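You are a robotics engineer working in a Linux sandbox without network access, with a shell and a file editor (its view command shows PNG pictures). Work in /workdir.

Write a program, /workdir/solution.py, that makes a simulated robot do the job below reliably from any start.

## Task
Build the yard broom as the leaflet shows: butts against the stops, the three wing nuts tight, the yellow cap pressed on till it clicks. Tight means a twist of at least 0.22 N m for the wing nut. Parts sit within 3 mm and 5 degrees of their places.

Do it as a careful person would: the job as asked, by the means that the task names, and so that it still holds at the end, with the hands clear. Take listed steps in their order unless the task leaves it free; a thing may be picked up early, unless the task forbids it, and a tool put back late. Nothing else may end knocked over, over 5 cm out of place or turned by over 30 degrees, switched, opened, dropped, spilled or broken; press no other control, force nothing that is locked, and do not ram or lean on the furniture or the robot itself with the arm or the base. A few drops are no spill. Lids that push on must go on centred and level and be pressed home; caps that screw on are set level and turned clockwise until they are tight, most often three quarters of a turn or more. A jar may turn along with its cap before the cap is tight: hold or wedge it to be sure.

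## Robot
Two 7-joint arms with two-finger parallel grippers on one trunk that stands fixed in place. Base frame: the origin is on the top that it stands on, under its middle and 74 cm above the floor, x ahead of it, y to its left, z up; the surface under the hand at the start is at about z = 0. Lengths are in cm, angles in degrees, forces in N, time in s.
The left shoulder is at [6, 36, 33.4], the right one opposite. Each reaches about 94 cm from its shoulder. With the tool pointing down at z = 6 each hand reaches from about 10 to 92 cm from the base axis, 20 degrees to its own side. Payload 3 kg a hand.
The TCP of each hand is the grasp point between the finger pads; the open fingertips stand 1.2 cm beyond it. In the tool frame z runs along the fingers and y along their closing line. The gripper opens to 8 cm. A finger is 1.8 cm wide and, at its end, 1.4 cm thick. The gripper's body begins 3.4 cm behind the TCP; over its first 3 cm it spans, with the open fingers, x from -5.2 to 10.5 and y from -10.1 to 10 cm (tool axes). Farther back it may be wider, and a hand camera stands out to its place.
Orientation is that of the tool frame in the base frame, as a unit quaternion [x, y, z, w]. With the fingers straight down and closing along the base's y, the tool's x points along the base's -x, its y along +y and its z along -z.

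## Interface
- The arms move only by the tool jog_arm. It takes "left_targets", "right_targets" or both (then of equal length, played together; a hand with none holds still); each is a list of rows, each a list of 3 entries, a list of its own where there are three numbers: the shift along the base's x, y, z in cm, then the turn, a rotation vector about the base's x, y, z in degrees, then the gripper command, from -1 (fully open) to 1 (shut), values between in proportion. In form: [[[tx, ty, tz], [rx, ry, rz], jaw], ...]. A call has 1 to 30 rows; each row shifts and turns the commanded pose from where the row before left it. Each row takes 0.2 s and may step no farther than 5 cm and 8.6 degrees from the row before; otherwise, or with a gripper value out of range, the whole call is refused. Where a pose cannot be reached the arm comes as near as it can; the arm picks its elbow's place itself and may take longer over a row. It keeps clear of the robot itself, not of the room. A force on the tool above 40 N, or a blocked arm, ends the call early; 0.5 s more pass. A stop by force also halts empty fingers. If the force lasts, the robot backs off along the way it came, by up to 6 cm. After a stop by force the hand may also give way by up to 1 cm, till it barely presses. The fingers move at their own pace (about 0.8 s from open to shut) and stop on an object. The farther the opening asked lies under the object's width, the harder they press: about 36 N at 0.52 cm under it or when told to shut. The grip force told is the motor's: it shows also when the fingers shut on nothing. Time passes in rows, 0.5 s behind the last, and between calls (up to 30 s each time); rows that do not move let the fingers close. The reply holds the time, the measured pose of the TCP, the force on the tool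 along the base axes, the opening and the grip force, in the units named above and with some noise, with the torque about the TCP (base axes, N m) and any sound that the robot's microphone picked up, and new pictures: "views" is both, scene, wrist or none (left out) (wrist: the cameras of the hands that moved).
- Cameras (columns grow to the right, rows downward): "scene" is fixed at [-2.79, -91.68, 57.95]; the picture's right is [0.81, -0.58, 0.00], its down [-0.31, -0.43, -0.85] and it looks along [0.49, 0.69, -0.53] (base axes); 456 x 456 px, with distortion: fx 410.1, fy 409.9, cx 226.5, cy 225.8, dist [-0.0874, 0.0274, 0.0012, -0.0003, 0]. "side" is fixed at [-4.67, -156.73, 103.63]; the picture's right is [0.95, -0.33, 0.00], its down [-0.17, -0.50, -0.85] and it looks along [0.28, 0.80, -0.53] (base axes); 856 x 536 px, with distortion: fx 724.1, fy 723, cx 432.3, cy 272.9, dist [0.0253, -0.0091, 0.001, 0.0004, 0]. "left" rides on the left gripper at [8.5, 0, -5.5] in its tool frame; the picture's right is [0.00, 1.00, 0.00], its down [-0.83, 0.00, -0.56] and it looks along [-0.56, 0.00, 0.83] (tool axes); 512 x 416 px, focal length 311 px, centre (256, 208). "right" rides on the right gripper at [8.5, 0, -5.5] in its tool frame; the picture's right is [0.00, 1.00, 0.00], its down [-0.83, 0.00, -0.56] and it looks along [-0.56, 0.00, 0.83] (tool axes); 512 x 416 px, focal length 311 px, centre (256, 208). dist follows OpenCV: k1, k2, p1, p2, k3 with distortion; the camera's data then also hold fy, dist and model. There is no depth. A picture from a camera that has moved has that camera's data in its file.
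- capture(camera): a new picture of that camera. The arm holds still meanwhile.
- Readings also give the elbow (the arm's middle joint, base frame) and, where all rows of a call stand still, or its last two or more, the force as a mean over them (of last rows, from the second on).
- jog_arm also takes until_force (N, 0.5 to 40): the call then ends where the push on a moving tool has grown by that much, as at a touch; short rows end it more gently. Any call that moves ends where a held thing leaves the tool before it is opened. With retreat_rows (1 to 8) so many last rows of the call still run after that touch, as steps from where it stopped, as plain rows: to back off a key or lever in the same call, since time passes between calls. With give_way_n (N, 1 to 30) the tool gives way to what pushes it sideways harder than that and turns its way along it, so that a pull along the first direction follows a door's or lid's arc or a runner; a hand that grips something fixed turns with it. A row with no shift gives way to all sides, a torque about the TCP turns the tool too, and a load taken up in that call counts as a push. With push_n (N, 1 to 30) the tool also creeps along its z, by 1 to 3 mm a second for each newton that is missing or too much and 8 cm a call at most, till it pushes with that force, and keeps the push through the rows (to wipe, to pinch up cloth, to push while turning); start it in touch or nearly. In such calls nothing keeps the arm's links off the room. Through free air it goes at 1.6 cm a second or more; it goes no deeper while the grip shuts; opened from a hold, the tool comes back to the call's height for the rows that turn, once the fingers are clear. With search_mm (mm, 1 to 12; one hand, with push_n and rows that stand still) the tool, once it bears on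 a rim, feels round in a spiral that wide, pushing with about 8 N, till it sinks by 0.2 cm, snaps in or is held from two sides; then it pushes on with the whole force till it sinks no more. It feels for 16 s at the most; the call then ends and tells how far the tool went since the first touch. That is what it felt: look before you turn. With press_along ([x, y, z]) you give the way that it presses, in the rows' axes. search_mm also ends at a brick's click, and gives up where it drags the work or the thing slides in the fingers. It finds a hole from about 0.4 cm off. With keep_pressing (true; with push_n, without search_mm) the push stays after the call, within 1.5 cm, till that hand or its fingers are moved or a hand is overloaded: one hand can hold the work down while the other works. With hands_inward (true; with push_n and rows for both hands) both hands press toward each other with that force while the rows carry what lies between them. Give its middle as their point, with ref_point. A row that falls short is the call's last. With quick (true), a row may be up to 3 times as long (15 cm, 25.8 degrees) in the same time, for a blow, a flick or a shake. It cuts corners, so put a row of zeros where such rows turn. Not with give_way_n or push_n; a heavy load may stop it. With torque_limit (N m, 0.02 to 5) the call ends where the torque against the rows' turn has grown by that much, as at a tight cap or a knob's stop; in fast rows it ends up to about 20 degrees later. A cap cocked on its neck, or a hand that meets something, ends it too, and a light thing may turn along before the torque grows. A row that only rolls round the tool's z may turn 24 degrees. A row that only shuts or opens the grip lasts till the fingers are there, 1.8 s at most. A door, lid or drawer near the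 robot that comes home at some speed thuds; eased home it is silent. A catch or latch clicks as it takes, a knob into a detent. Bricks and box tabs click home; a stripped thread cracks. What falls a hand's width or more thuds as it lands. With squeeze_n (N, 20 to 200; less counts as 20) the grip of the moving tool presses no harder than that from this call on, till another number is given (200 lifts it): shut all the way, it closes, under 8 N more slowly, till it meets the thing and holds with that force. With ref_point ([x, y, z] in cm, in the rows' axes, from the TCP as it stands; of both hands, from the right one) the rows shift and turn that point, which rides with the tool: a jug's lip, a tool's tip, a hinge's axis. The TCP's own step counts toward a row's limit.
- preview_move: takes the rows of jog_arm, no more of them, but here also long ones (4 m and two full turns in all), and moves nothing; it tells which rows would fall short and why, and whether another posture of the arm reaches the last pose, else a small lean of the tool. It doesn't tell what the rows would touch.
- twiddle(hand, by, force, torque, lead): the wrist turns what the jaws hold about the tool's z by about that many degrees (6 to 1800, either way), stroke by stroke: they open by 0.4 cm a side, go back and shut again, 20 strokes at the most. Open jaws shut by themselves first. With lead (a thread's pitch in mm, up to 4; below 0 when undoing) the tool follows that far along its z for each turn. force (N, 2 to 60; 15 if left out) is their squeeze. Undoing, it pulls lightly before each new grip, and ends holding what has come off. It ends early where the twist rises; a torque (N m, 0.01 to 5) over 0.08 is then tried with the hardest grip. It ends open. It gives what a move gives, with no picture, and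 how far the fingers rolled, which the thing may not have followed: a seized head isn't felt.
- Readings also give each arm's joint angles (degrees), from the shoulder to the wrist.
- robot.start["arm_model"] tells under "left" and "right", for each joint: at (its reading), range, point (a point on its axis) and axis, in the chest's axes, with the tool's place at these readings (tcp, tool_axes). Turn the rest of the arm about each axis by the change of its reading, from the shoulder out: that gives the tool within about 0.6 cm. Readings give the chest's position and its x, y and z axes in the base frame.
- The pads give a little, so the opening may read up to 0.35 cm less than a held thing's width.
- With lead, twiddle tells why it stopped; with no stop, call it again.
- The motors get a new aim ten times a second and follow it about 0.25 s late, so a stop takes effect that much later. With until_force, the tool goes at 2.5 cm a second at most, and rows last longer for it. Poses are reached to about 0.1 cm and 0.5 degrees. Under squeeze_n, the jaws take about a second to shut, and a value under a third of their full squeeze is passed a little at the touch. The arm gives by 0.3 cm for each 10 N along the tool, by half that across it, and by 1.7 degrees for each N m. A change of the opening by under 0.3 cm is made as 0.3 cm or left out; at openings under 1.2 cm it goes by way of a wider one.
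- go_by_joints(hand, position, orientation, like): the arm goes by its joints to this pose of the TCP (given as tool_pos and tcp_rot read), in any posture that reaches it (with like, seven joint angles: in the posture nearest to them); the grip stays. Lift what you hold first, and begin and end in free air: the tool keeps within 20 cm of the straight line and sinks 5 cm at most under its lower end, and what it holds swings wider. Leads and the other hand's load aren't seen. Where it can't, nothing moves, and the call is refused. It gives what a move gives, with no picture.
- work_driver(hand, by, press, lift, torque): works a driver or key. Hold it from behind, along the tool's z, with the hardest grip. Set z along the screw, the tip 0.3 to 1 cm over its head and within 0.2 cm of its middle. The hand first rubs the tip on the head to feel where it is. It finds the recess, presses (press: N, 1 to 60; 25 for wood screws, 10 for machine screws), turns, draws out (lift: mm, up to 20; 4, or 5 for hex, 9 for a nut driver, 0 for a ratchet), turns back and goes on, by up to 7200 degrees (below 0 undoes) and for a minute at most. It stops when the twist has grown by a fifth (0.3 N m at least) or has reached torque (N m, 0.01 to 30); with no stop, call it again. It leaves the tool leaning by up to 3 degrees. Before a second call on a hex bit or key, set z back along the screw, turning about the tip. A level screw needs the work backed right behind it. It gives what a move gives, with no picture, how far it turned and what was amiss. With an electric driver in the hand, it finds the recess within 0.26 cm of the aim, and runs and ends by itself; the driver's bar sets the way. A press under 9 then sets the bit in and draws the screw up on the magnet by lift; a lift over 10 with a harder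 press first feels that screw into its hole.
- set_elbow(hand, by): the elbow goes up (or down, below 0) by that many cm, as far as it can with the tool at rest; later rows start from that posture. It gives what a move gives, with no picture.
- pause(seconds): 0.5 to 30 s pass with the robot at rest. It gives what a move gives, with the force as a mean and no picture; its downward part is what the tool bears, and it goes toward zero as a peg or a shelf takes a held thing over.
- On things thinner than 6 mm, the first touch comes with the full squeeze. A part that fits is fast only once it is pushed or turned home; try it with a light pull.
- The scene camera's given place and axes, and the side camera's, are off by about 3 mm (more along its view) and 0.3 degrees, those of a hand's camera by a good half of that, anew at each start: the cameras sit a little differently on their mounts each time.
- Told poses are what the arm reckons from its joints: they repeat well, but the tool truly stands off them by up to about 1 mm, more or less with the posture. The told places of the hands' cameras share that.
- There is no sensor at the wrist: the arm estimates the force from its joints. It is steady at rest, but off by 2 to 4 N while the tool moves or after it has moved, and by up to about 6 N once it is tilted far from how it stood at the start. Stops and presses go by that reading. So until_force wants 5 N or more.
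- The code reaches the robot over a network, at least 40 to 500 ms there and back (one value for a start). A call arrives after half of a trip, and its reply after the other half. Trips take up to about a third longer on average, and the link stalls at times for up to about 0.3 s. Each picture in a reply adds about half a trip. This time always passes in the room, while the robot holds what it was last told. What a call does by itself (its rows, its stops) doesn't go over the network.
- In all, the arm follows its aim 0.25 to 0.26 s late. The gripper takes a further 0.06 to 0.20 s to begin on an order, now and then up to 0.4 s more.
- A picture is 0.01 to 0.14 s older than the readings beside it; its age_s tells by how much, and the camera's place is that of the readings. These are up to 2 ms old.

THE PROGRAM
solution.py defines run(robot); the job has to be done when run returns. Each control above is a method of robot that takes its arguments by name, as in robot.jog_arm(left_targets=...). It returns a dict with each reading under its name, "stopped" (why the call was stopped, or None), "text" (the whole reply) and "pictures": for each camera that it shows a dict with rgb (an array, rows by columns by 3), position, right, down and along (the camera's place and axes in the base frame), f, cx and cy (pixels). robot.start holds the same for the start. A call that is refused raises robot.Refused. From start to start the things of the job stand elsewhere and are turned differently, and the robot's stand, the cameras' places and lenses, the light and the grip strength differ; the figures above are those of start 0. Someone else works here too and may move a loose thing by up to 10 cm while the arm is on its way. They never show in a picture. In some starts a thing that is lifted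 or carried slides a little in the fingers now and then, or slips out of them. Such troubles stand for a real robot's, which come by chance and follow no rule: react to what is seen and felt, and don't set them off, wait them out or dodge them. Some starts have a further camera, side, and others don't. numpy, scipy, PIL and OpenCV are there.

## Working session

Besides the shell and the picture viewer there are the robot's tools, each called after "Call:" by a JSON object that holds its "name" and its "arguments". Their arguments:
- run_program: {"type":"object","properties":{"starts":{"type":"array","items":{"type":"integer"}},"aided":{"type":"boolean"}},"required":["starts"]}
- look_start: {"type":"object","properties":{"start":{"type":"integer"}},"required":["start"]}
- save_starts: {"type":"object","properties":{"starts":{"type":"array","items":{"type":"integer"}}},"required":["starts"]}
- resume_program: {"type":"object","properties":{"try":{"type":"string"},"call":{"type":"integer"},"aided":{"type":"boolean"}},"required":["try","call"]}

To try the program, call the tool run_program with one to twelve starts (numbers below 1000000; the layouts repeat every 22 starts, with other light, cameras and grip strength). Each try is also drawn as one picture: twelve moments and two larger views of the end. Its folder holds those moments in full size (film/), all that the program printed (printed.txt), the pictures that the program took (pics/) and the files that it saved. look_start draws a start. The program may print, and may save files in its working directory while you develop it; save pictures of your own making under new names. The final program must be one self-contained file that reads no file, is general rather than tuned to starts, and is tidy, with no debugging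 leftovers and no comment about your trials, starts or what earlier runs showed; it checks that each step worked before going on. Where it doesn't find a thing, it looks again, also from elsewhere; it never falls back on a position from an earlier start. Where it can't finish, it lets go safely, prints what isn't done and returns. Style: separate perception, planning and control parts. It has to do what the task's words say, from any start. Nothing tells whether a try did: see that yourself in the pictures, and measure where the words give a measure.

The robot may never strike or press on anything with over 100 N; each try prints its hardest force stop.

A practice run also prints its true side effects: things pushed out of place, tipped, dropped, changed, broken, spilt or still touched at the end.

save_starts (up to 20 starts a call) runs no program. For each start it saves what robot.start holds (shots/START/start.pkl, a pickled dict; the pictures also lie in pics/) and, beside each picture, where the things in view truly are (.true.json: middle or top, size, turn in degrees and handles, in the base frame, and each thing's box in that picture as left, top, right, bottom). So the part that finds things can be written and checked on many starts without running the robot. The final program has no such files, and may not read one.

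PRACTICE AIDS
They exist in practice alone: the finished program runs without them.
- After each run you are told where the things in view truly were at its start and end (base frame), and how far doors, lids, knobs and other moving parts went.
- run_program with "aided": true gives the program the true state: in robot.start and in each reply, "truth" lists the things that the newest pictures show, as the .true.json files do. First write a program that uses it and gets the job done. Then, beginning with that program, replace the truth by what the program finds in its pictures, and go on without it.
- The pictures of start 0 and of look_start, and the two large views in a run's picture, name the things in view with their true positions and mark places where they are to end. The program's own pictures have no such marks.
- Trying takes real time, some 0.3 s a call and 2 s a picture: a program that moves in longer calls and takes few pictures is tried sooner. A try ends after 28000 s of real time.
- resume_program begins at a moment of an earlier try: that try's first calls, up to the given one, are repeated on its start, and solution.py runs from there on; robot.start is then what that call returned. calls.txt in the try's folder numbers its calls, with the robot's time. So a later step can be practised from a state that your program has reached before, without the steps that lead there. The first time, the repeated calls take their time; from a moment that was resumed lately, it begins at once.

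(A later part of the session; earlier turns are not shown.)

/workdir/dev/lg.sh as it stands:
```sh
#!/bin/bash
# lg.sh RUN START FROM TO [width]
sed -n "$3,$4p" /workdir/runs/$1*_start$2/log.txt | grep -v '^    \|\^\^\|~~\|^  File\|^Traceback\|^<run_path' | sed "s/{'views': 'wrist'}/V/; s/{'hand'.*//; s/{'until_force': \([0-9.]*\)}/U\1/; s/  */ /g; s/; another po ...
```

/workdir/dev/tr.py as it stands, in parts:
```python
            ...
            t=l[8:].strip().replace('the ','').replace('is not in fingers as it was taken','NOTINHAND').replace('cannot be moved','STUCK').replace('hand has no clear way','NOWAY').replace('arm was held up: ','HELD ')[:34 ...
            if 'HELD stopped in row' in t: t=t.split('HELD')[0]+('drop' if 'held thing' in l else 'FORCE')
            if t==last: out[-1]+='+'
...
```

View /workdir/tmp/m.png

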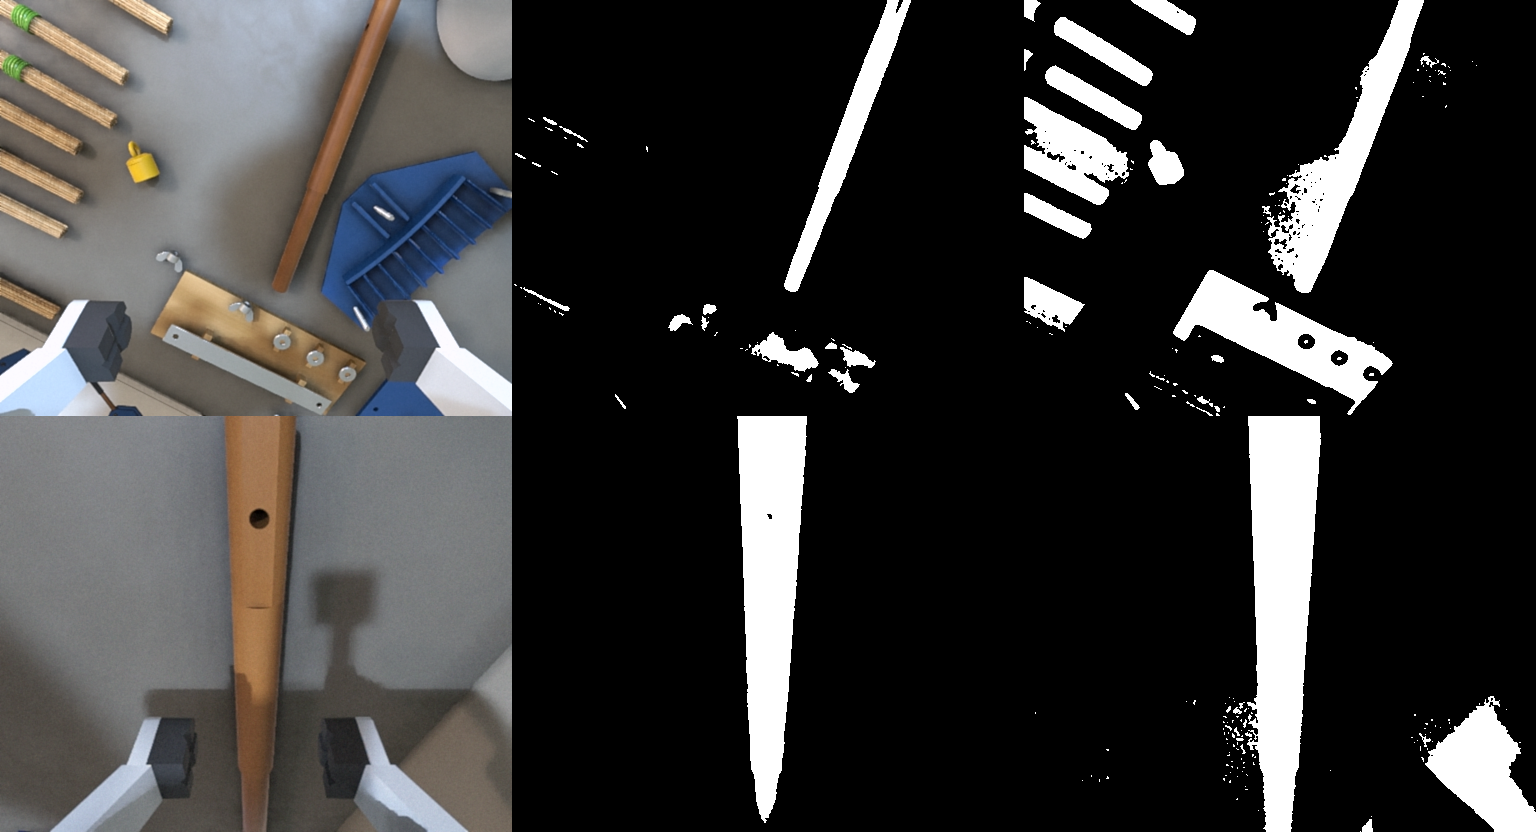

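```bash
cd /workdir && for s in 37 42 44; do echo == $s; grep -h "^tight after\|^askew\|^spigot\|^refit handle" runs/040_start$s/log.txt | tail -n +3 | head -14 | cut -c1-170; done; n=$(grep -n "^askew" runs/040_start44/log.txt | head -1 | cut -d: -f1); bash dev/lg.sh 040 44 $n $((n+130)) 200 | grep "torque_limit\|tight" | sed 's/stopped in row/STOP/; s/(.*hand): the torque.*//' | cut -c1-130
```

```text
== 37
refit handle (64.39,-16.37,1.20 y-77.8 t0.0,0.0) -> (64.55,-16.33,1.20 y-78.2 t0.0,0.0) 0.58 0.69
refit handle (33.12,10.29,1.65 y73.8 t0.0,0.0) -> (33.15,10.30,1.37 y74.1 t-0.6,0.0) 0.64 0.44
refit handle (33.29,10.45,1.65 y73.0 t0.0,0.0) -> (34.50,10.45,1.63 y74.9 t0.0,-0.0) 0.19 0.0
refit handle (33.49,10.31,1.65 y70.9 t0.0,0.0) -> (33.66,10.50,1.51 y70.4 t-0.3,-0.0) 0.77 0.62
askew 0.3604338797000288
tight after 2 61.065720040331826 [ 0.13 -0.03 -0.23] 1.36 (33.07,9.30,0.00 y71.0 t0.0,0.0)
tight after 3 55.981469099068846 [ 0.27  0.02 -0.19] 1.36 (33.21,9.23,0.00 y70.8 t0.0,0.0)
tight after 2 34.29940872239035 [0.12 0.   0.13] 1.4 (33.19,9.29,0.00 y70.8 t0.0,0.0)
tight after 0 33.232531750303934 [ 0.13  0.26 -0.09] 1.36 (33.18,9.20,0.00 y70.7 t0.0,0.0)
tight after 0 33.48357652304561 [-0.07  0.21 -0.08] 1.36 (33.19,9.20,0.00 y70.3 t0.0,0.0)
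tight after 0 33.92494878639184 [0.1  0.05 0.23] 1.4 (33.13,9.23,0.00 y70.5 t0.0,0.0)
spigot (44.43,41.29,1.65 y70.4 t0.0,0.0) -> (44.62,41.53,1.53 y70.3 t-0.2,-0.0) 0.87 0.71 in head (1.38,-0.00,1.65 y-0.2 t-0.2,-0.0)
spigot (44.62,41.53,1.53 y70.3 t-0.2,-0.0) -> (44.53,41.55,1.52 y70.4 t-0.2,0.0) 0.55 0.64 in head (1.37,-0.00,1.65 y-0.0 t-0.2,0.0)
spigot (44.46,41.57,1.52 y70.6 t-0.2,0.0) -> (44.52,41.56,1.41 y70.4 t-0.4,-0.0) 0.74 0.92 in head (1.39,-0.00,1.65 y-0.1 t-0.4,-0.0)
== 42
refit handle (21.98,51.88,1.20 y63.5 t0.0,0.0) -> (22.21,51.70,1.20 y64.4 t0.0,0.0) 0.8 0.75
refit handle (22.21,51.70,1.20 y64.4 t0.0,0.0) -> (22.15,51.82,1.20 y64.1 t0.0,0.0) 0.72 0.85
refit handle (39.99,26.39,1.65 y94.1 t0.0,0.0) -> (39.94,26.57,1.71 y93.8 t-0.2,0.1) 0.66 0.91
refit handle (39.67,26.07,1.65 y91.9 t0.0,0.0) -> (39.76,26.29,1.75 y91.6 t0.1,0.0) 0.85 0.88
askew 0.28002768987929016
tight after 2 67.71735711958337 [-0.06 -0.04  0.  ] 1.39 (39.53,25.16,0.00 y91.7 t0.0,0.0)
tight after 3 36.16977521502159 [ 0.01 -0.04 -0.22] 1.38 (39.69,25.14,0.00 y90.7 t0.0,0.0)
tight after 2 31.980273287288185 [-0.01 -0.17  0.25] 1.39 (39.72,25.18,0.00 y90.6 t0.0,0.0)
tight after 0 34.24035089069173 [-0.29 -0.11 -0.02] 1.38 (39.69,25.19,0.00 y90.3 t0.0,0.0)
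tight after 0 33.8429357691376 [-0.16  0.02 -0.01] 1.38 (39.70,25.11,0.00 y90.4 t0.0,0.0)
tight after 0 33.474240555369704 [-0.17 -0.04  0.43] 1.43 (39.64,25.15,0.00 y90.1 t0.0,0.0)
spigot (39.58,59.16,1.65 y90.0 t0.0,0.0) -> (38.84,59.05,1.58 y91.3 t-0.1,0.0) 0.74 0.64 in head (1.00,-0.00,1.65 y1.3 t-0.1,0.0)
spigot (38.84,59.05,1.58 y91.3 t-0.1,0.0) -> (38.75,59.08,1.58 y91.4 t-0.1,0.0) 0.67 0.93 in head (1.03,-0.00,1.65 y1.4 t-0.1,0.0)
spigot (38.75,59.08,1.58 y91.4 t-0.1,0.0) -> (38.68,56.97,1.61 y91.7 t-0.1,0.0) 0.88 0.93 in head (-1.08,-0.06,1.65 y1.7 t-0.1,0.0)
== 44
refit handle (33.97,-2.12,1.65 y-82.7 t0.0,0.0) -> (33.55,-2.12,1.38 y-84.2 t-0.4,-0.0) 0.95 1.0
askew 1.1379195310566175
tight after 2 69.1551692276673 [ 0.43 -0.21 -0.02] 1.41 (33.63,-1.25,0.00 y-84.1 t0.0,0.0)
tight after 3 61.40938894463551 [ 0.35 -0.03 -0.1 ] 1.39 (33.70,-1.24,0.00 y-85.1 t0.0,0.0)
tight after 2 42.44301300932186 [0.32 0.09 0.21] 1.42 (33.66,-1.13,0.00 y-85.0 t0.0,0.0)
tight after 0 33.29471336331696 [0.25 0.14 0.53] 1.46 (33.61,-1.11,0.00 y-85.1 t0.0,0.0)
tight after 0 33.50127924975281 [ 0.13 -0.05  0.08] 1.39 (33.77,-1.15,0.00 y-85.5 t0.0,0.0)
tight after 0 32.9143055115443 [ 0.14 -0.09  0.47] 1.46 (33.72,-1.13,0.00 y-85.6 t0.0,0.0)
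spigot (36.27,-35.09,1.65 y-85.9 t0.0,0.0) -> (37.57,-34.76,1.55 y-83.5 t-0.2,0.0) 0.72 0.71 in head (0.88,-0.01,1.65 y2.3 t-0.2,0.0)
spigot (37.57,-34.76,1.55 y-83.5 t-0.2,0.0) -> (37.70,-34.76,1.55 y-83.3 t-0.2,0.0) 0.64 0.86 in head (0.91,-0.01,1.65 y2.5 t-0.2,0.0)
spigot (37.77,-34.66,1.55 y-83.2 t-0.2,0.0) -> (37.61,-34.71,1.46 y-83.5 t-0.3,0.0) 0.64 0.83 in head (0.94,-0.01,1.65 y2.2 t-0.3,0.0)
 #995 1894.9 L28 [34.17 -5.29 5.05] [169.3 -0.1 -0.2] F[1.9 0. 0.9] Mz-0.03 w1.31 e12 {'torque_limit': 0.45} 
 #999 1907.0 L26 [34.21 -5.27 5.06] [168.9 0.2 -0.4] F[-1.8 0.1 2.1] Mz0.14 w1.31 e12 {'torque_limit': 0.45} 
 #1003 1916.4 L26 [34.2 -5.24 5.03] [-66.6 0.1 0.3] F[-0.3 -1.5 1.7] Mz-0.02 w1.41 e4 {'torque_limit': 0.45} STOP 9 
tight after 2 69.1551692276673 [ 0.43 -0.21 -0.02] 1.41 (33.63,-1.25,0.00 y-84.1 t0.0,0.0)
 #1017 1939.6 L26 [23.01 1.97 5. ] [161.5 -0.1 0.3] F[ 0.5 -2.5 1.4] Mz-0.11 w1.34 e7 {'torque_limit': 0.45} 
 #1021 1952.1 L26 [22.9 2. 5.05] [161.1 -0.1 0.1] F[-0.6 -0.6 0.4] Mz-0.03 w1.31 e7 {'torque_limit': 0.45} 
 #1025 1965.6 L26 [22.91 1.98 5.04] [162.1 -0.2 -0. ] F[0.5 0.3 1.5] Mz0.09 w1.39 e7 {'torque_limit': 0.45} 
 #1029 1976.2 L26 [22.94 1.96 5.03] [-82.9 0.2 0.2] F[ 1.8 -2.3 -0.1] Mz-0.1 w1.39 e2 {'torque_limit': 0.45} STOP 10 
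tight after 3 61.40938894463551 [ 0.35 -0.03 -0.1 ] 1.39 (33.70,-1.24,0.00 y-85.1 t0.0,0.0)
 #1043 2000.1 L25 [43.97 3.87 5.01] [-175.2 -0.1 -0.2] F[1.3 1.1 1.4] Mz0.02 w1.34 e9 {'torque_limit': 0.45} 
 #1049 2020.1 L26 [43.93 3.82 5.1 ] [-174.7 -0. 0. ] F[-0.8 0. -0.6] Mz0.36 w1.41 e9 {'torque_limit': 0.45} 
 #1053 2029.0 L26 [44. 3.84 5.08] [-42.8 0.3 -0. ] F[ 1.6 -1.2 0.7] Mz0.21 w1.42 e2 {'torque_limit': 0.45} STOP 8 
tight after 2 42.44301300932186 [0.32 0.09 0.21] 1.42 (33.66,-1.13,0.00 y-85.0 t0.0,0.0)
 #1065 2047.1 L23 [34.17 -5.13 5.04] [-68.7 -0. 0.4] F[ 4.9 -1.3 1.5] Mz0.53 w1.46 e4 {'torque_limit': 0.6} STOP 7 
tight after 0 33.29471336331696 [0.25 0.14 0.53] 1.46 (33.61,-1.11,0.00 y-85.1 t0.0,0.0)
 #1078 2065.0 L21 [23.05 2.05 5.09] [-85.7 -0.2 0.1] F[ 2.1 -1.4 1.1] Mz0.08 w1.39 e2 {'torque_limit': 0.6} STOP 7 
tight after 0 33.50127924975281 [ 0.13 -0.05 0.08] 1.39 (33.77,-1.15,0.00 y-85.5 t0.0,0.0)
 #1091 2083.5 L24 [44.23 3.77 5.05] [-44.5 0. 0.5] F[ 4.6 1.3 -1.5] Mz0.47 w1.46 e1 {'torque_limit': 0.6} STOP 7 
tight after 0 32.9143055115443 [ 0.14 -0.09 0.47] 1.46 (33.72,-1.13,0.00 y-85.6 t0.0,0.0)
```

```bash
cd /workdir && bash dev/lg.sh 040 44 1108 1185 150 | grep -v "^ #[0-9]* [0-9.]* [LR]1 .*w[0-9.]* e-*[0-9]* *$" | head -48; bash dev/lg.sh 040 35 984 1036 150 | grep -v "^ #[0-9]* [0-9.]* [LR]1 .*w[0-9.]* e-*[0-9]* *$"; grep "stock tray" runs/040_start35/log.txt
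```

```text
 #848 1589.0 R4 [47.67 -5.59 15.73] [ 59.6 -20. 0.1] F[-2.5 -0.2 -1.7] Mz-0.07 w8.0 e0 
NEXT wing nut right aside [ 44.33 -12.58 1.52 120.85 20. 0. ] [ 44.44 -11.87 2.18 15.85 -48. -0. ] (44.33,-11.91,0.31 y-74.6 t-0.2,22.1)
 #850 1596.4 R12 [ 45.61 -14.72 8.15] [120.6 20.2 -0. ] F[ 0.7 -0.7 -0.6] Mz-0.14 w4.61 e-1 
 #852 1600.7 R12 [46.93 -6.66 8.92] [ 60.8 -20.2 -0. ] F[-2.3 -1.5 -0.7] Mz-0.17 w8.0 e2 
 #853 1601.9 R1 [46.93 -6.67 8.93] [ 60.8 -20.2 -0. ] F[-2.4 -1.5 -0.6] Mz-0.16 w8.0 e2 V 
refit wing nut (43.46,-11.13,0.71 y30.8 t-0.5,89.5) -> (43.45,-11.15,0.70 y30.7 t-0.8,89.2) 0.81 0.85
 #855 1607.6 R12 [ 45.63 -14.58 8.2 ] [120.5 20.1 0.2] F[ 0.4 0.7 -1.3] Mz-0.14 w4.61 e-1 
 #856 1609.1 R2 [ 44.91 -13.58 4.26] [120.8 19.7 0.8] F[-0.5 -1.5 -2.1] Mz-0.1 w4.61 e-1 
 #857 1611.9 R9 [ 44.4 -12.79 1.6 ] [120.8 19.7 0.8] F[-0.4 -0.1 -0.1] Mz-0.16 w4.61 e-2 U8.0 
width 3.34 expected 3.39989121609896
 #859 1615.5 R4 [ 45.17 -13.93 8.4 ] [120.8 19.7 0.8] F[-0.3 -0.6 -1.4] Mz-0.17 w3.34 e-1 
 #861 1620.5 R18 [ 47.44 -11.22 7.89] [ 16.1 -48.3 0.1] F[-2.7 1.9 -1.7] Mz0.1 w3.34 e4 
 #862 1622.0 R3 [ 44.42 -11.88 3.66] [ 15.9 -47.9 -0.2] F[-1.6 1.3 -1.4] Mz-0.11 w3.34 e4 
 #863 1624.4 R7 [ 44.45 -11.89 2.31] [ 15.3 -47.9 -0.4] F[-2.5 1.1 2. ] Mz-0.02 w3.34 e4 U6.0 
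 #865 1627.7 R4 [ 49.43 -10.54 6.93] [ 15.1 -47.9 -0.4] F[-2.2 1.3 -3.5] Mz-0.02 w4.66 e4 
 #866 1628.8 R1 [ 49.43 -10.51 6.93] [ 15.4 -47.9 -0.2] F[-2.3 1.2 -3.6] Mz-0.02 w4.66 e4 V 
refit wing nut (44.33,-11.91,0.00 y-74.6 t0.0,0.0) -> (44.47,-11.85,0.00 y-73.3 t0.0,0.0) 0.78 0.8
NEXT wing nut left IN [ 44.47 -11.85 1.35 -73.34 -0. 0. ] [ 34.34 -5.3 4.85 -82.67 -0. 0. ] (34.34,-5.30,3.50 y-82.7 t0.0,0.0)
 #868 1635.0 R16 [ 26.57 -60.61 42.05] [-50.1 -0.1 -0.2] F[-1.1 0. -1.8] Mz-0.04 w4.66 e-19 
 #869 1637.7 go_by_joints R0 [ 26.59 -60.6 42.02] [-50.1 0. -0.1] F[-1.5 0.9 0.4] Mz-0.13 w4.66 e3 
 #871 1639.9 L3 [47.73 27.88 31.76] [-11.3 -0.1 0.1] F[ 1.3 0.1 -0.1] Mz-0.11 w2.85 e-1 
 #872 1641.1 go_by_joints L0 [47.75 27.92 31.72] [-11.3 -0. 0. ] F[ 1. -0.2 -0.5] Mz-0.21 w2.85 e-0 
 #873 1642.8 L3 [47.28 15.48 25.37] [-28.4 0.1 0.3] F[0.9 0.3 1.7] Mz0.04 w2.85 e-1 
 #874 1644.1 go_by_joints L0 [47.3 15.53 25.39] [-28.2 0.1 0.1] F[0.6 0.4 1.9] Mz-0.09 w2.85 e-0 
 #875 1645.8 L3 [46.97 3.1 18.97] [-45.3 -0. 0. ] F[ 1.3 -0.9 1.4] Mz-0.18 w2.85 e1 
 #876 1647.3 L3 [46.49 -9.13 12.54] [-62.3 -0.1 0.2] F[1.1 0.6 1.1] Mz0.06 w2.85 e2 
 #877 1649.0 L3 [ 46.29 -17.52 8.37] [-73. 0.1 0.1] F[ 0.8 -0.5 1.8] Mz-0.17 w2.85 e3 
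 #878 1650.1 L1 [ 46.29 -17.51 8.37] [-73. 0.1 0.1] F[ 0.8 -0.7 1.9] Mz-0.06 w2.85 e3 V 
refit wing nut (44.47,-11.85,0.00 y-73.3 t0.0,0.0) -> (44.41,-12.03,0.00 y-73.6 t0.0,0.0) 0.68 0.65
 #879 1653.0 L3 [ 44.51 -11.92 4.42] [-74. -0.1 -0.1] F[ 0.7 -1.1 0.6] Mz-0.02 w2.85 e4 
 #880 1655.8 L9 [ 44.5 -11.91 1.34] [-74. -0.2 -0.1] F[0.1 0.1 1.7] Mz0.04 w2.85 e3 U8.0 
width 0.0 expected 1.4
TROUBLE the fingers missed the wing nut
 #884 1661.8 L4 [ 44.52 -11.88 8.33] [-74. -0.1 -0.2] F[ 1.5 -1.3 1. ] Mz-0.01 w1.2 e3 
 #888 1667.3 L3 [45.14 -4.08 12.99] [-61.5 0.1 -0.4] F[ 0.3 -0.4 2. ] Mz0.04 w1.2 e2 
 #889 1668.9 L3 [46.03 8.18 19.88] [-43. 0.1 0. ] F[0.5 0.4 0.9] Mz-0.04 w1.2 e0 
 #890 1670.4 L3 [46.89 20.08 26.82] [-24.7 0.1 -0.3] F[1.7 0.5 1.3] Mz-0.12 w1.2 e-0 
 #891 1672.0 L3 [47.73 32.14 33.78] [-6.3 -0.1 -0.2] F[ 0.1 -1.3 1.6] Mz-0.07 w1.2 e2 
 #892 1674.1 go_by_joints L0 [47.72 32.07 33.79] [-6.4 -0.4 -0.3] F[ 0.6 -1.1 1.4] Mz-0.16 w1.2 e0 
 #893 1675.4 L2 [48.09 36.18 36.08] [ 0.2 0.3 -0. ] F[0.7 0.3 1.4] Mz-0.08 w1.2 e1 
 #895 1680.1 R15 [ 50.46 -13.17 16.08] [ -9.9 -20.2 0.1] F[-2. -0.4 -1.1] Mz-0.08 w8.0 e-8 
 #896 1682.6 go_by_joints R0 [ 50.41 -13.12 16.09] [ -9.9 -20.1 -0. ] F[-2.8 -0.2 -3.3] Mz-0.27 w8.0 e-0 
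 #897 1683.7 R1 [ 50.41 -13.14 16.06] [ -9.9 -20.1 -0.1] F[-2.8 -0.1 -3.4] Mz-0.27 w8.0 e-0 V 
 #899 1686.5 R5 [ 56.25 -10.22 8.95] [ -9.7 -20.3 0.4] F[-1.9 -1.5 0.1] Mz-0.29 w8.0 e-1 
 #900 1687.6 R1 [ 56.23 -10.24 8.96] [ -9.7 -20.1 0.3] F[-2. -1.5 -0.1] Mz-0.28 w8.0 e-1 V 
speck [50.16 -9.02 1. ] [('(50.57,-8.88,0.80 y102.2 t0.0,0.0)', np.float64(0.07)), ('(50.50,-8.88,0.00 y99.2 t0.0,0.0)', np.float64(0.09))]
 #902 1692.2 R5 [43.89 -7.34 9.02] [ 10. -19.8 -0.1] F[-1.7 -0.4 0. ] Mz-0.13 w8.0 e-2 
 #903 1693.4 R1 [43.94 -7.35 9.02] [ 9.9 -19.8 -0.1] F[-2. -0.4 -0.1] Mz-0.12 w8.0 e-2 V 
cpu 129
NEXT wing nut left aside [ 54.52 32.99 2.38 23.08 -40. -0. ] [63.67 69.74 2.42 38.08 28. 0. ] (63.74,69.80,0.30 y127.2 t-0.4,21.5)
 #692 1135.3 go_by_joints R0 [52.79 11.19 12.19] [0.3 0.1 0.1] F[-0.4 0.3 0.8] Mz-0.13 w4.61 e-0 
 #693 1140.0 R21 [ 26.44 -60.5 41.94] [-49.9 -0. 0.1] F[-1.3 -0.2 2.1] Mz-0.23 w4.61 e-21 
 #694 1141.9 go_by_joints R0 [ 26.48 -60.52 41.94] [-49.7 -0. 0. ] F[-1. -0.2 2.1] Mz-0.08 w4.61 e-5 
 #696 1145.9 L14 [58.85 34.8 7.7 ] [ 22.9 -40.2 0. ] F[-1. -0.4 -0.3] Mz0.06 w4.61 e-0 
 #697 1146.6 L1 [58.85 34.82 7.72] [ 22.9 -40.1 -0.1] F[-0.9 -0.3 -0.2] Mz0.06 w4.61 e-0 V 
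refit wing nut (52.75,32.23,1.50 y113.1 t-1.0,88.9) -> (52.80,32.06,1.51 y115.8 t-0.6,89.3) 0.69 0.96
 #698 1148.9 L2 [56.41 33.79 4.7 ] [ 26.4 -40.1 0.8] F[-1.7 0.8 0.8] Mz0.12 w4.61 e-0 
 #699 1150.5 L9 [55.57 33.41 3.55] [ 26.4 -40. 0.7] F[-0.7 1.4 2.8] Mz0.3 w4.61 e-0 U8.0 stopped in row 6 (left hand): the force on the tool changed b
 #700 1151.9 L11 [55.58 33.4 3.54] [ 26.1 -39.9 0.4] F[-1.1 1.7 3. ] Mz0.28 w4.61 e-0 U8.0 stopped in row 4 (left hand): the force on the tool changed
TROUBLE the fingers met something over the wing nut
 #703 1155.0 L4 [57.87 34.55 9.57] [ 26.3 -39.9 0.6] F[-0.3 0.6 -0.1] Mz-0.01 w5.8 e-0 
 #707 1158.5 L5 [59.23 35.29 15.98] [ 26.3 -20.1 -0. ] F[-1. 1.1 0.1] Mz0.1 w7.99 e-1 
 #708 1159.3 L1 [59.22 35.29 15.96] [ 26.2 -20.1 -0.2] F[-1.1 1.1 0.2] Mz0.1 w7.99 e-1 V 
 #710 1160.9 L4 [59.53 34.92 8.88] [ 26.3 -20.1 0.4] F[-0.7 0.9 -0.2] Mz0.13 w7.99 e-1 
 #711 1161.7 L1 [59.54 34.93 8.9 ] [ 26.4 -20. 0.4] F[-0.6 0.9 -0.1] Mz0.12 w7.99 e-1 V 
speck [53.95 32.19 1. ] [('(52.91,31.75,1.50 y113.6 t-1.0,89.0)', np.float64(0.75))]
found wing nut (52.91,31.75,1.50 y113.6 t-1.0,89.0)
NEXT wing nut left aside [ 54.46 32.42 2.32 -156.44 20. 0. ] [ 54.36 56.29 2.18 38.56 -48. 0. ] (54.26,56.21,0.31 y-52.4 t-0.4,22.1)
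 #713 1171.3 L26 [56.71 33.49 8.85] [-156.5 20. 0.1] F[0.8 0.5 0.2] Mz0.07 w4.61 e8 
 #714 1172.8 go_by_joints L0 [56.73 33.42 8.88] [-156.5 19.9 0.1] F[0.2 1.4 0.3] Mz-0.03 w4.61 e1 
 #716 1175.6 L8 [47.67 31.89 8.86] [-176.6 -20.1 -0.1] F[0.4 1.7 1.7] Mz0.09 w7.99 e-3 
 #717 1177.1 go_by_joints L0 [47.65 31.84 8.87] [-176.5 -20.1 -0.1] F[0.2 2.7 0.8] Mz-0.01 w7.99 e-2 
 #718 1177.8 L1 [47.65 31.85 8.85] [-176.5 -20.1 -0.1] F[0.3 2.6 0.8] Mz0.0 w7.99 e-2 V 
refit wing nut (52.91,31.75,1.50 y113.6 t-1.0,89.0) -> (52.98,31.65,1.50 y116.2 t0.6,89.4) 0.74 0.6
TROUBLE the wing nut does not lie as it did
stock tray (54.75,36.84,0.00 y8.8 t0.0,0.0)
```

```bash
cd /workdir; wc -l src/*.py; cat src/p00*.py src/p50*.py
```

```text
    95 src/p00_head.py
   206 src/p10_shapes.py
   239 src/p20_view.py
   360 src/p30_find.py
   947 src/p40_plan.py
   157 src/p50_control.py
   303 src/p60_handle.py
   448 src/p70_job.py
  2755 total
"""Build the yard broom of the leaflet with two arms and their hand cameras.

Lengths are in cm, angles in degrees, forces in N. The file has five parts: the
shapes of the things, perception, planning, control, and the steps of the job.
"""
import contextlib
import copy
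import functools
import itertools
from collections import namedtuple

import cv2
import numpy as np
from scipy import ndimage
from scipy.spatial.transform import Rotation

EX, EY, EZ = np.eye(3)


class Trouble(Exception):
    """A step did not work out; the message tells what was seen or felt."""


class NoWay(Trouble):
    """A hand cannot get to where it was sent, and has not set out."""


def unit(v):
    v = np.asarray(v, float)
    return v / np.maximum(np.linalg.norm(v, axis=-1, keepdims=True), 1e-12)


def wrap(angle, period=360.0):
    return (angle + period / 2) % period - period / 2


def heading(v):
    return float(np.degrees(np.arctan2(v[1], v[0])))


def level(yaw):
    """The level unit vector with this heading."""
    return np.array([np.cos(np.radians(yaw)), np.sin(np.radians(yaw)), 0.0])


def turn(vector):
    """Rotation matrix of a rotation vector in degrees."""
    return cv2.Rodrigues(np.radians(np.asarray(vector, float)))[0]


def turn_vector(matrix):
    return np.degrees(Rotation.from_matrix(matrix).as_rotvec())


def swing(a, b):
    """Rotation matrix of the least turn that takes the unit vector a to b."""
    axis = np.cross(a, b)
    return turn(unit(axis) * np.degrees(np.arctan2(np.linalg.norm(axis), a @ b)))


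class Pose:
    """A rigid motion: rotation matrix R, then shift p."""

    def __init__(self, p=(0, 0, 0), R=None):
        self.p = np.array(p, float)
        self.R = np.eye(3) if R is None else np.array(R, float)

    @staticmethod
    def flat(x, y, z, yaw):
        return Pose((x, y, z), turn(yaw * EZ))

    @property
    def yaw(self):
        return heading(self.R[:, 0])

    def __call__(self, points):
        return np.asarray(points, float) @ self.R.T + self.p

    def __matmul__(self, other):
        return Pose(self(other.p), self.R @ other.R)

    def inv(self):
        return Pose(-self.R.T @ self.p, self.R.T)

    def shifted(self, shift):
        return Pose(self.p + shift, self.R)

    def varied(self, change):
        """The pose after a shift change[:3] and a turn change[3:], both in its own axes."""
        return self @ Pose(change[:3], turn(change[3:6]))


def tool_pose(p, yaw=0.0, pitch=0.0, roll=0.0):
    """Fingers down, the camera looking along yaw; pitch > 0 points the fingers that way too."""
    return Pose(p, turn(yaw * EZ) @ turn(-pitch * EY) @ turn(roll * EX) @ np.diag([-1.0, 1.0, -1.0]))


# ======================================================================================
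# Control
# ======================================================================================

class Hand:
    """One arm with its gripper and its camera. It keeps the last readings and knows its load."""

    def __init__(self, robot, arm):
        self.robot, self.arm, self.side = robot, arm, arm.side
        self.camera = Camera()
        self.bias = np.zeros(3)
        self.opening = 8.0
        self.load = self.held = self.seen = self.grasp = self.source = None
        self.clicked = False
        self.read(robot.start)

    def read(self, reply):
        mine = {key[len(self.side) + 1:]: value for key, value in reply.items() if key.startswith(self.side)}
        self.tool = Pose(mine["tool_pos"] + self.bias, Rotation.from_quat(mine["tcp_rot"]).as_matrix())
        self.width, self.force, self.moment = mine["width"], np.array(mine["wrist_force"]), np.array(mine["moment"])
        self.stopped, self.reply = reply["stopped"], reply
        self.clicked |= "click" in str(reply.get("heard"))
        if self.load:
            self.load.pose = self.tool @ self.held

    @property
    def stance(self):
        return self.arm.stance(self.tool)

    def path(self, stances, step=4.5, angle=8.0):
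        """The stances, a row apart, that lead from where the tool is through these."""
        path = [self.stance]
        for stance in stances:
            path.extend(between(path[-1], stance, step, angle))
        return path[1:]

    def rows(self, stances, step=4.9, angle=8.5):
        poses = [stance_pose(stance) for stance in [self.stance, *self.path(stances, step, angle)]]
        return [self.row(b.p - a.p, turn_vector(b.R @ a.R.T)) for a, b in zip(poses, poses[1:])]

    def row(self, shift=(0, 0, 0), spin=(0, 0, 0)):
        return [[float(x) for x in shift], [float(x) for x in spin], float(np.clip(1 - self.opening / 4, -1, 1))]

    def jog(self, rows, **options):
        self.read(self.robot.jog_arm(**{self.side + "_targets": rows}, **options))
        if self.load and "left the tool" in str(self.stopped):
            raise Trouble(f"the {self.load.kind.name} slipped out of the fingers")

    def reaches(self, stances):
        """Ask the robot whether the arm gets through these stances."""
        reply = self.robot.preview_move(**{self.side + "_targets": self.rows(stances, 40.0, 40.0)[:30]})
        return not reply.get(self.side + " hand would fall short")

    def square(self):
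        """The elbow drifts sideways as the arm moves about; bring it back while the tool stays."""
        joints, elbow = self.reply[self.side + "_joint angles"], self.reply[self.side + "_elbow"]
        if abs(joints[2]) > (3 if elbow[1] > self.arm.wall - 19 else 22) and self.tool.p[2] > 7.0:
            with contextlib.suppress(self.robot.Refused):
                self.read(self.robot.go_by_joints(
                    hand=self.side, position=self.reply[self.side + "_tool_pos"],
                    orientation=self.reply[self.side + "_tcp_rot"],
                    like=[float(angle) for angle in self.arm.squared(self.stance, joints)]))

    def move(self, *stances, step=4.5):
        """Go a short way through free air."""
        self.jog(self.rows(stances, step)[:30])
        if self.stopped or np.linalg.norm(stances[-1][:3] - self.tool.p) > 1.0:
            raise Trouble(f"the {self.side} arm was held up: {self.stopped or 'out of reach'}")

    def follow(self, route, step):
        """Go a long way; beside a wall in short legs, so that the elbow cannot drift into it."""
        path, size = self.path(route, step), 3 if self.arm.cramped else 26
        for first in range(0, len(path), size):
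            self.square()
            self.move(*path[first:first + size], step=4.9)
        self.square()

    def settle(self, stance, within=0.12, points=((0, 0, 0),)):
        """Bring these points of the tool right over their places at a stance.

        The joints stick in small steps, so the tool is lifted a little and comes down anew till it is there.
        """
        goal = stance_pose(stance)
        for attempt in range(16):
            if np.linalg.norm((goal(points) - self.tool(points)) * (1, 1, 0.3), axis=1).max() < within + 0.003 * attempt:
                return
            self.jog([self.row(goal.p - self.tool.p + 0.8 * EZ, turn_vector(goal.R @ self.tool.R.T)), self.row()]
                     + [self.row(-drop * EZ) for drop in (0.4, 0.25, 0.15)])

    def push(self, shift, force, step):
        """Shift the tool slowly, and at last more slowly, till it pushes with this force; tell whether it came to that."""
        length = np.linalg.norm(shift)
        slow = min(length, 0.6)
        counts = (int(np.clip(np.ceil((length - slow) / step), 0, 24)), int(np.clip(np.ceil(slow / min(step, 0.15)), 1, 6)))
        self.jog([self.row(unit(shift) * part / count) for part, count in zip((length - slow, slow), counts)
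                  for _ in range(count)], until_force=force)
        return bool(self.stopped)

    def feel(self, shift, force=6.0, step=0.3):
        """Shift the tool till something is met; tell whether it was. The force reading wavers, so a touch must repeat."""
        goal, met = self.tool.p + shift, np.inf
        for _ in range(4):
            left = (goal - self.tool.p) @ unit(shift)
            if not self.push(left * unit(shift), force, step if met == np.inf else 0.15):
                return False
            left = (goal - self.tool.p) @ unit(shift)
            if left < 0.15 or met - left < 0.15:
                break
            met = left
        return True

    def sink(self, height, force=6.0, step=0.3):
        return self.feel((height - self.tool.p[2]) * EZ, force, step)

    def stroke(self, step, **options):
        """Turn the upright tool clockwise about itself, as far as the wrist goes with ease; tell whether it was stopped."""
        angle = min(self.arm.mid_yaw(self.tool.p) - 90 - self.stance[3], -step)
        count = int(np.ceil(-angle / step - 0.1))
        self.jog([self.row(spin=angle / count * EZ)] * count, **options)
        return bool(self.stopped)

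    def open(self, opening):
        self.opening, self.load = opening, None
        self.jog([self.row()])

    def shut(self):
        self.opening = 0.0
        self.jog([self.row()])

    def hold(self, thing, held):
        self.load, self.held = thing, held
        thing.pose = self.tool @ held

    def placing(self, pose):
        """The stance that puts the load at this pose."""
        return self.arm.stance(pose @ self.held.inv())

    def grips(self, width):
        return -0.55 < self.width - width < 0.35

    def withdraw(self):
        """Straight up from among the things, then back along the tool."""
        up = raised(self.stance, LIFT)
        self.move(up, backed(up, HOVER - LIFT), step=2.5)

    def picture(self):
        self.jog([self.row()], views="wrist")
        return self.reply["pictures"][self.side]

    def look(self):
        """Take a picture, and from now on count the tool's place as that picture does."""
        view = View(self.picture(), self.camera, self.width)
        self.bias += view.tool.p - self.tool.p
        self.read(self.reply)
        return view
```

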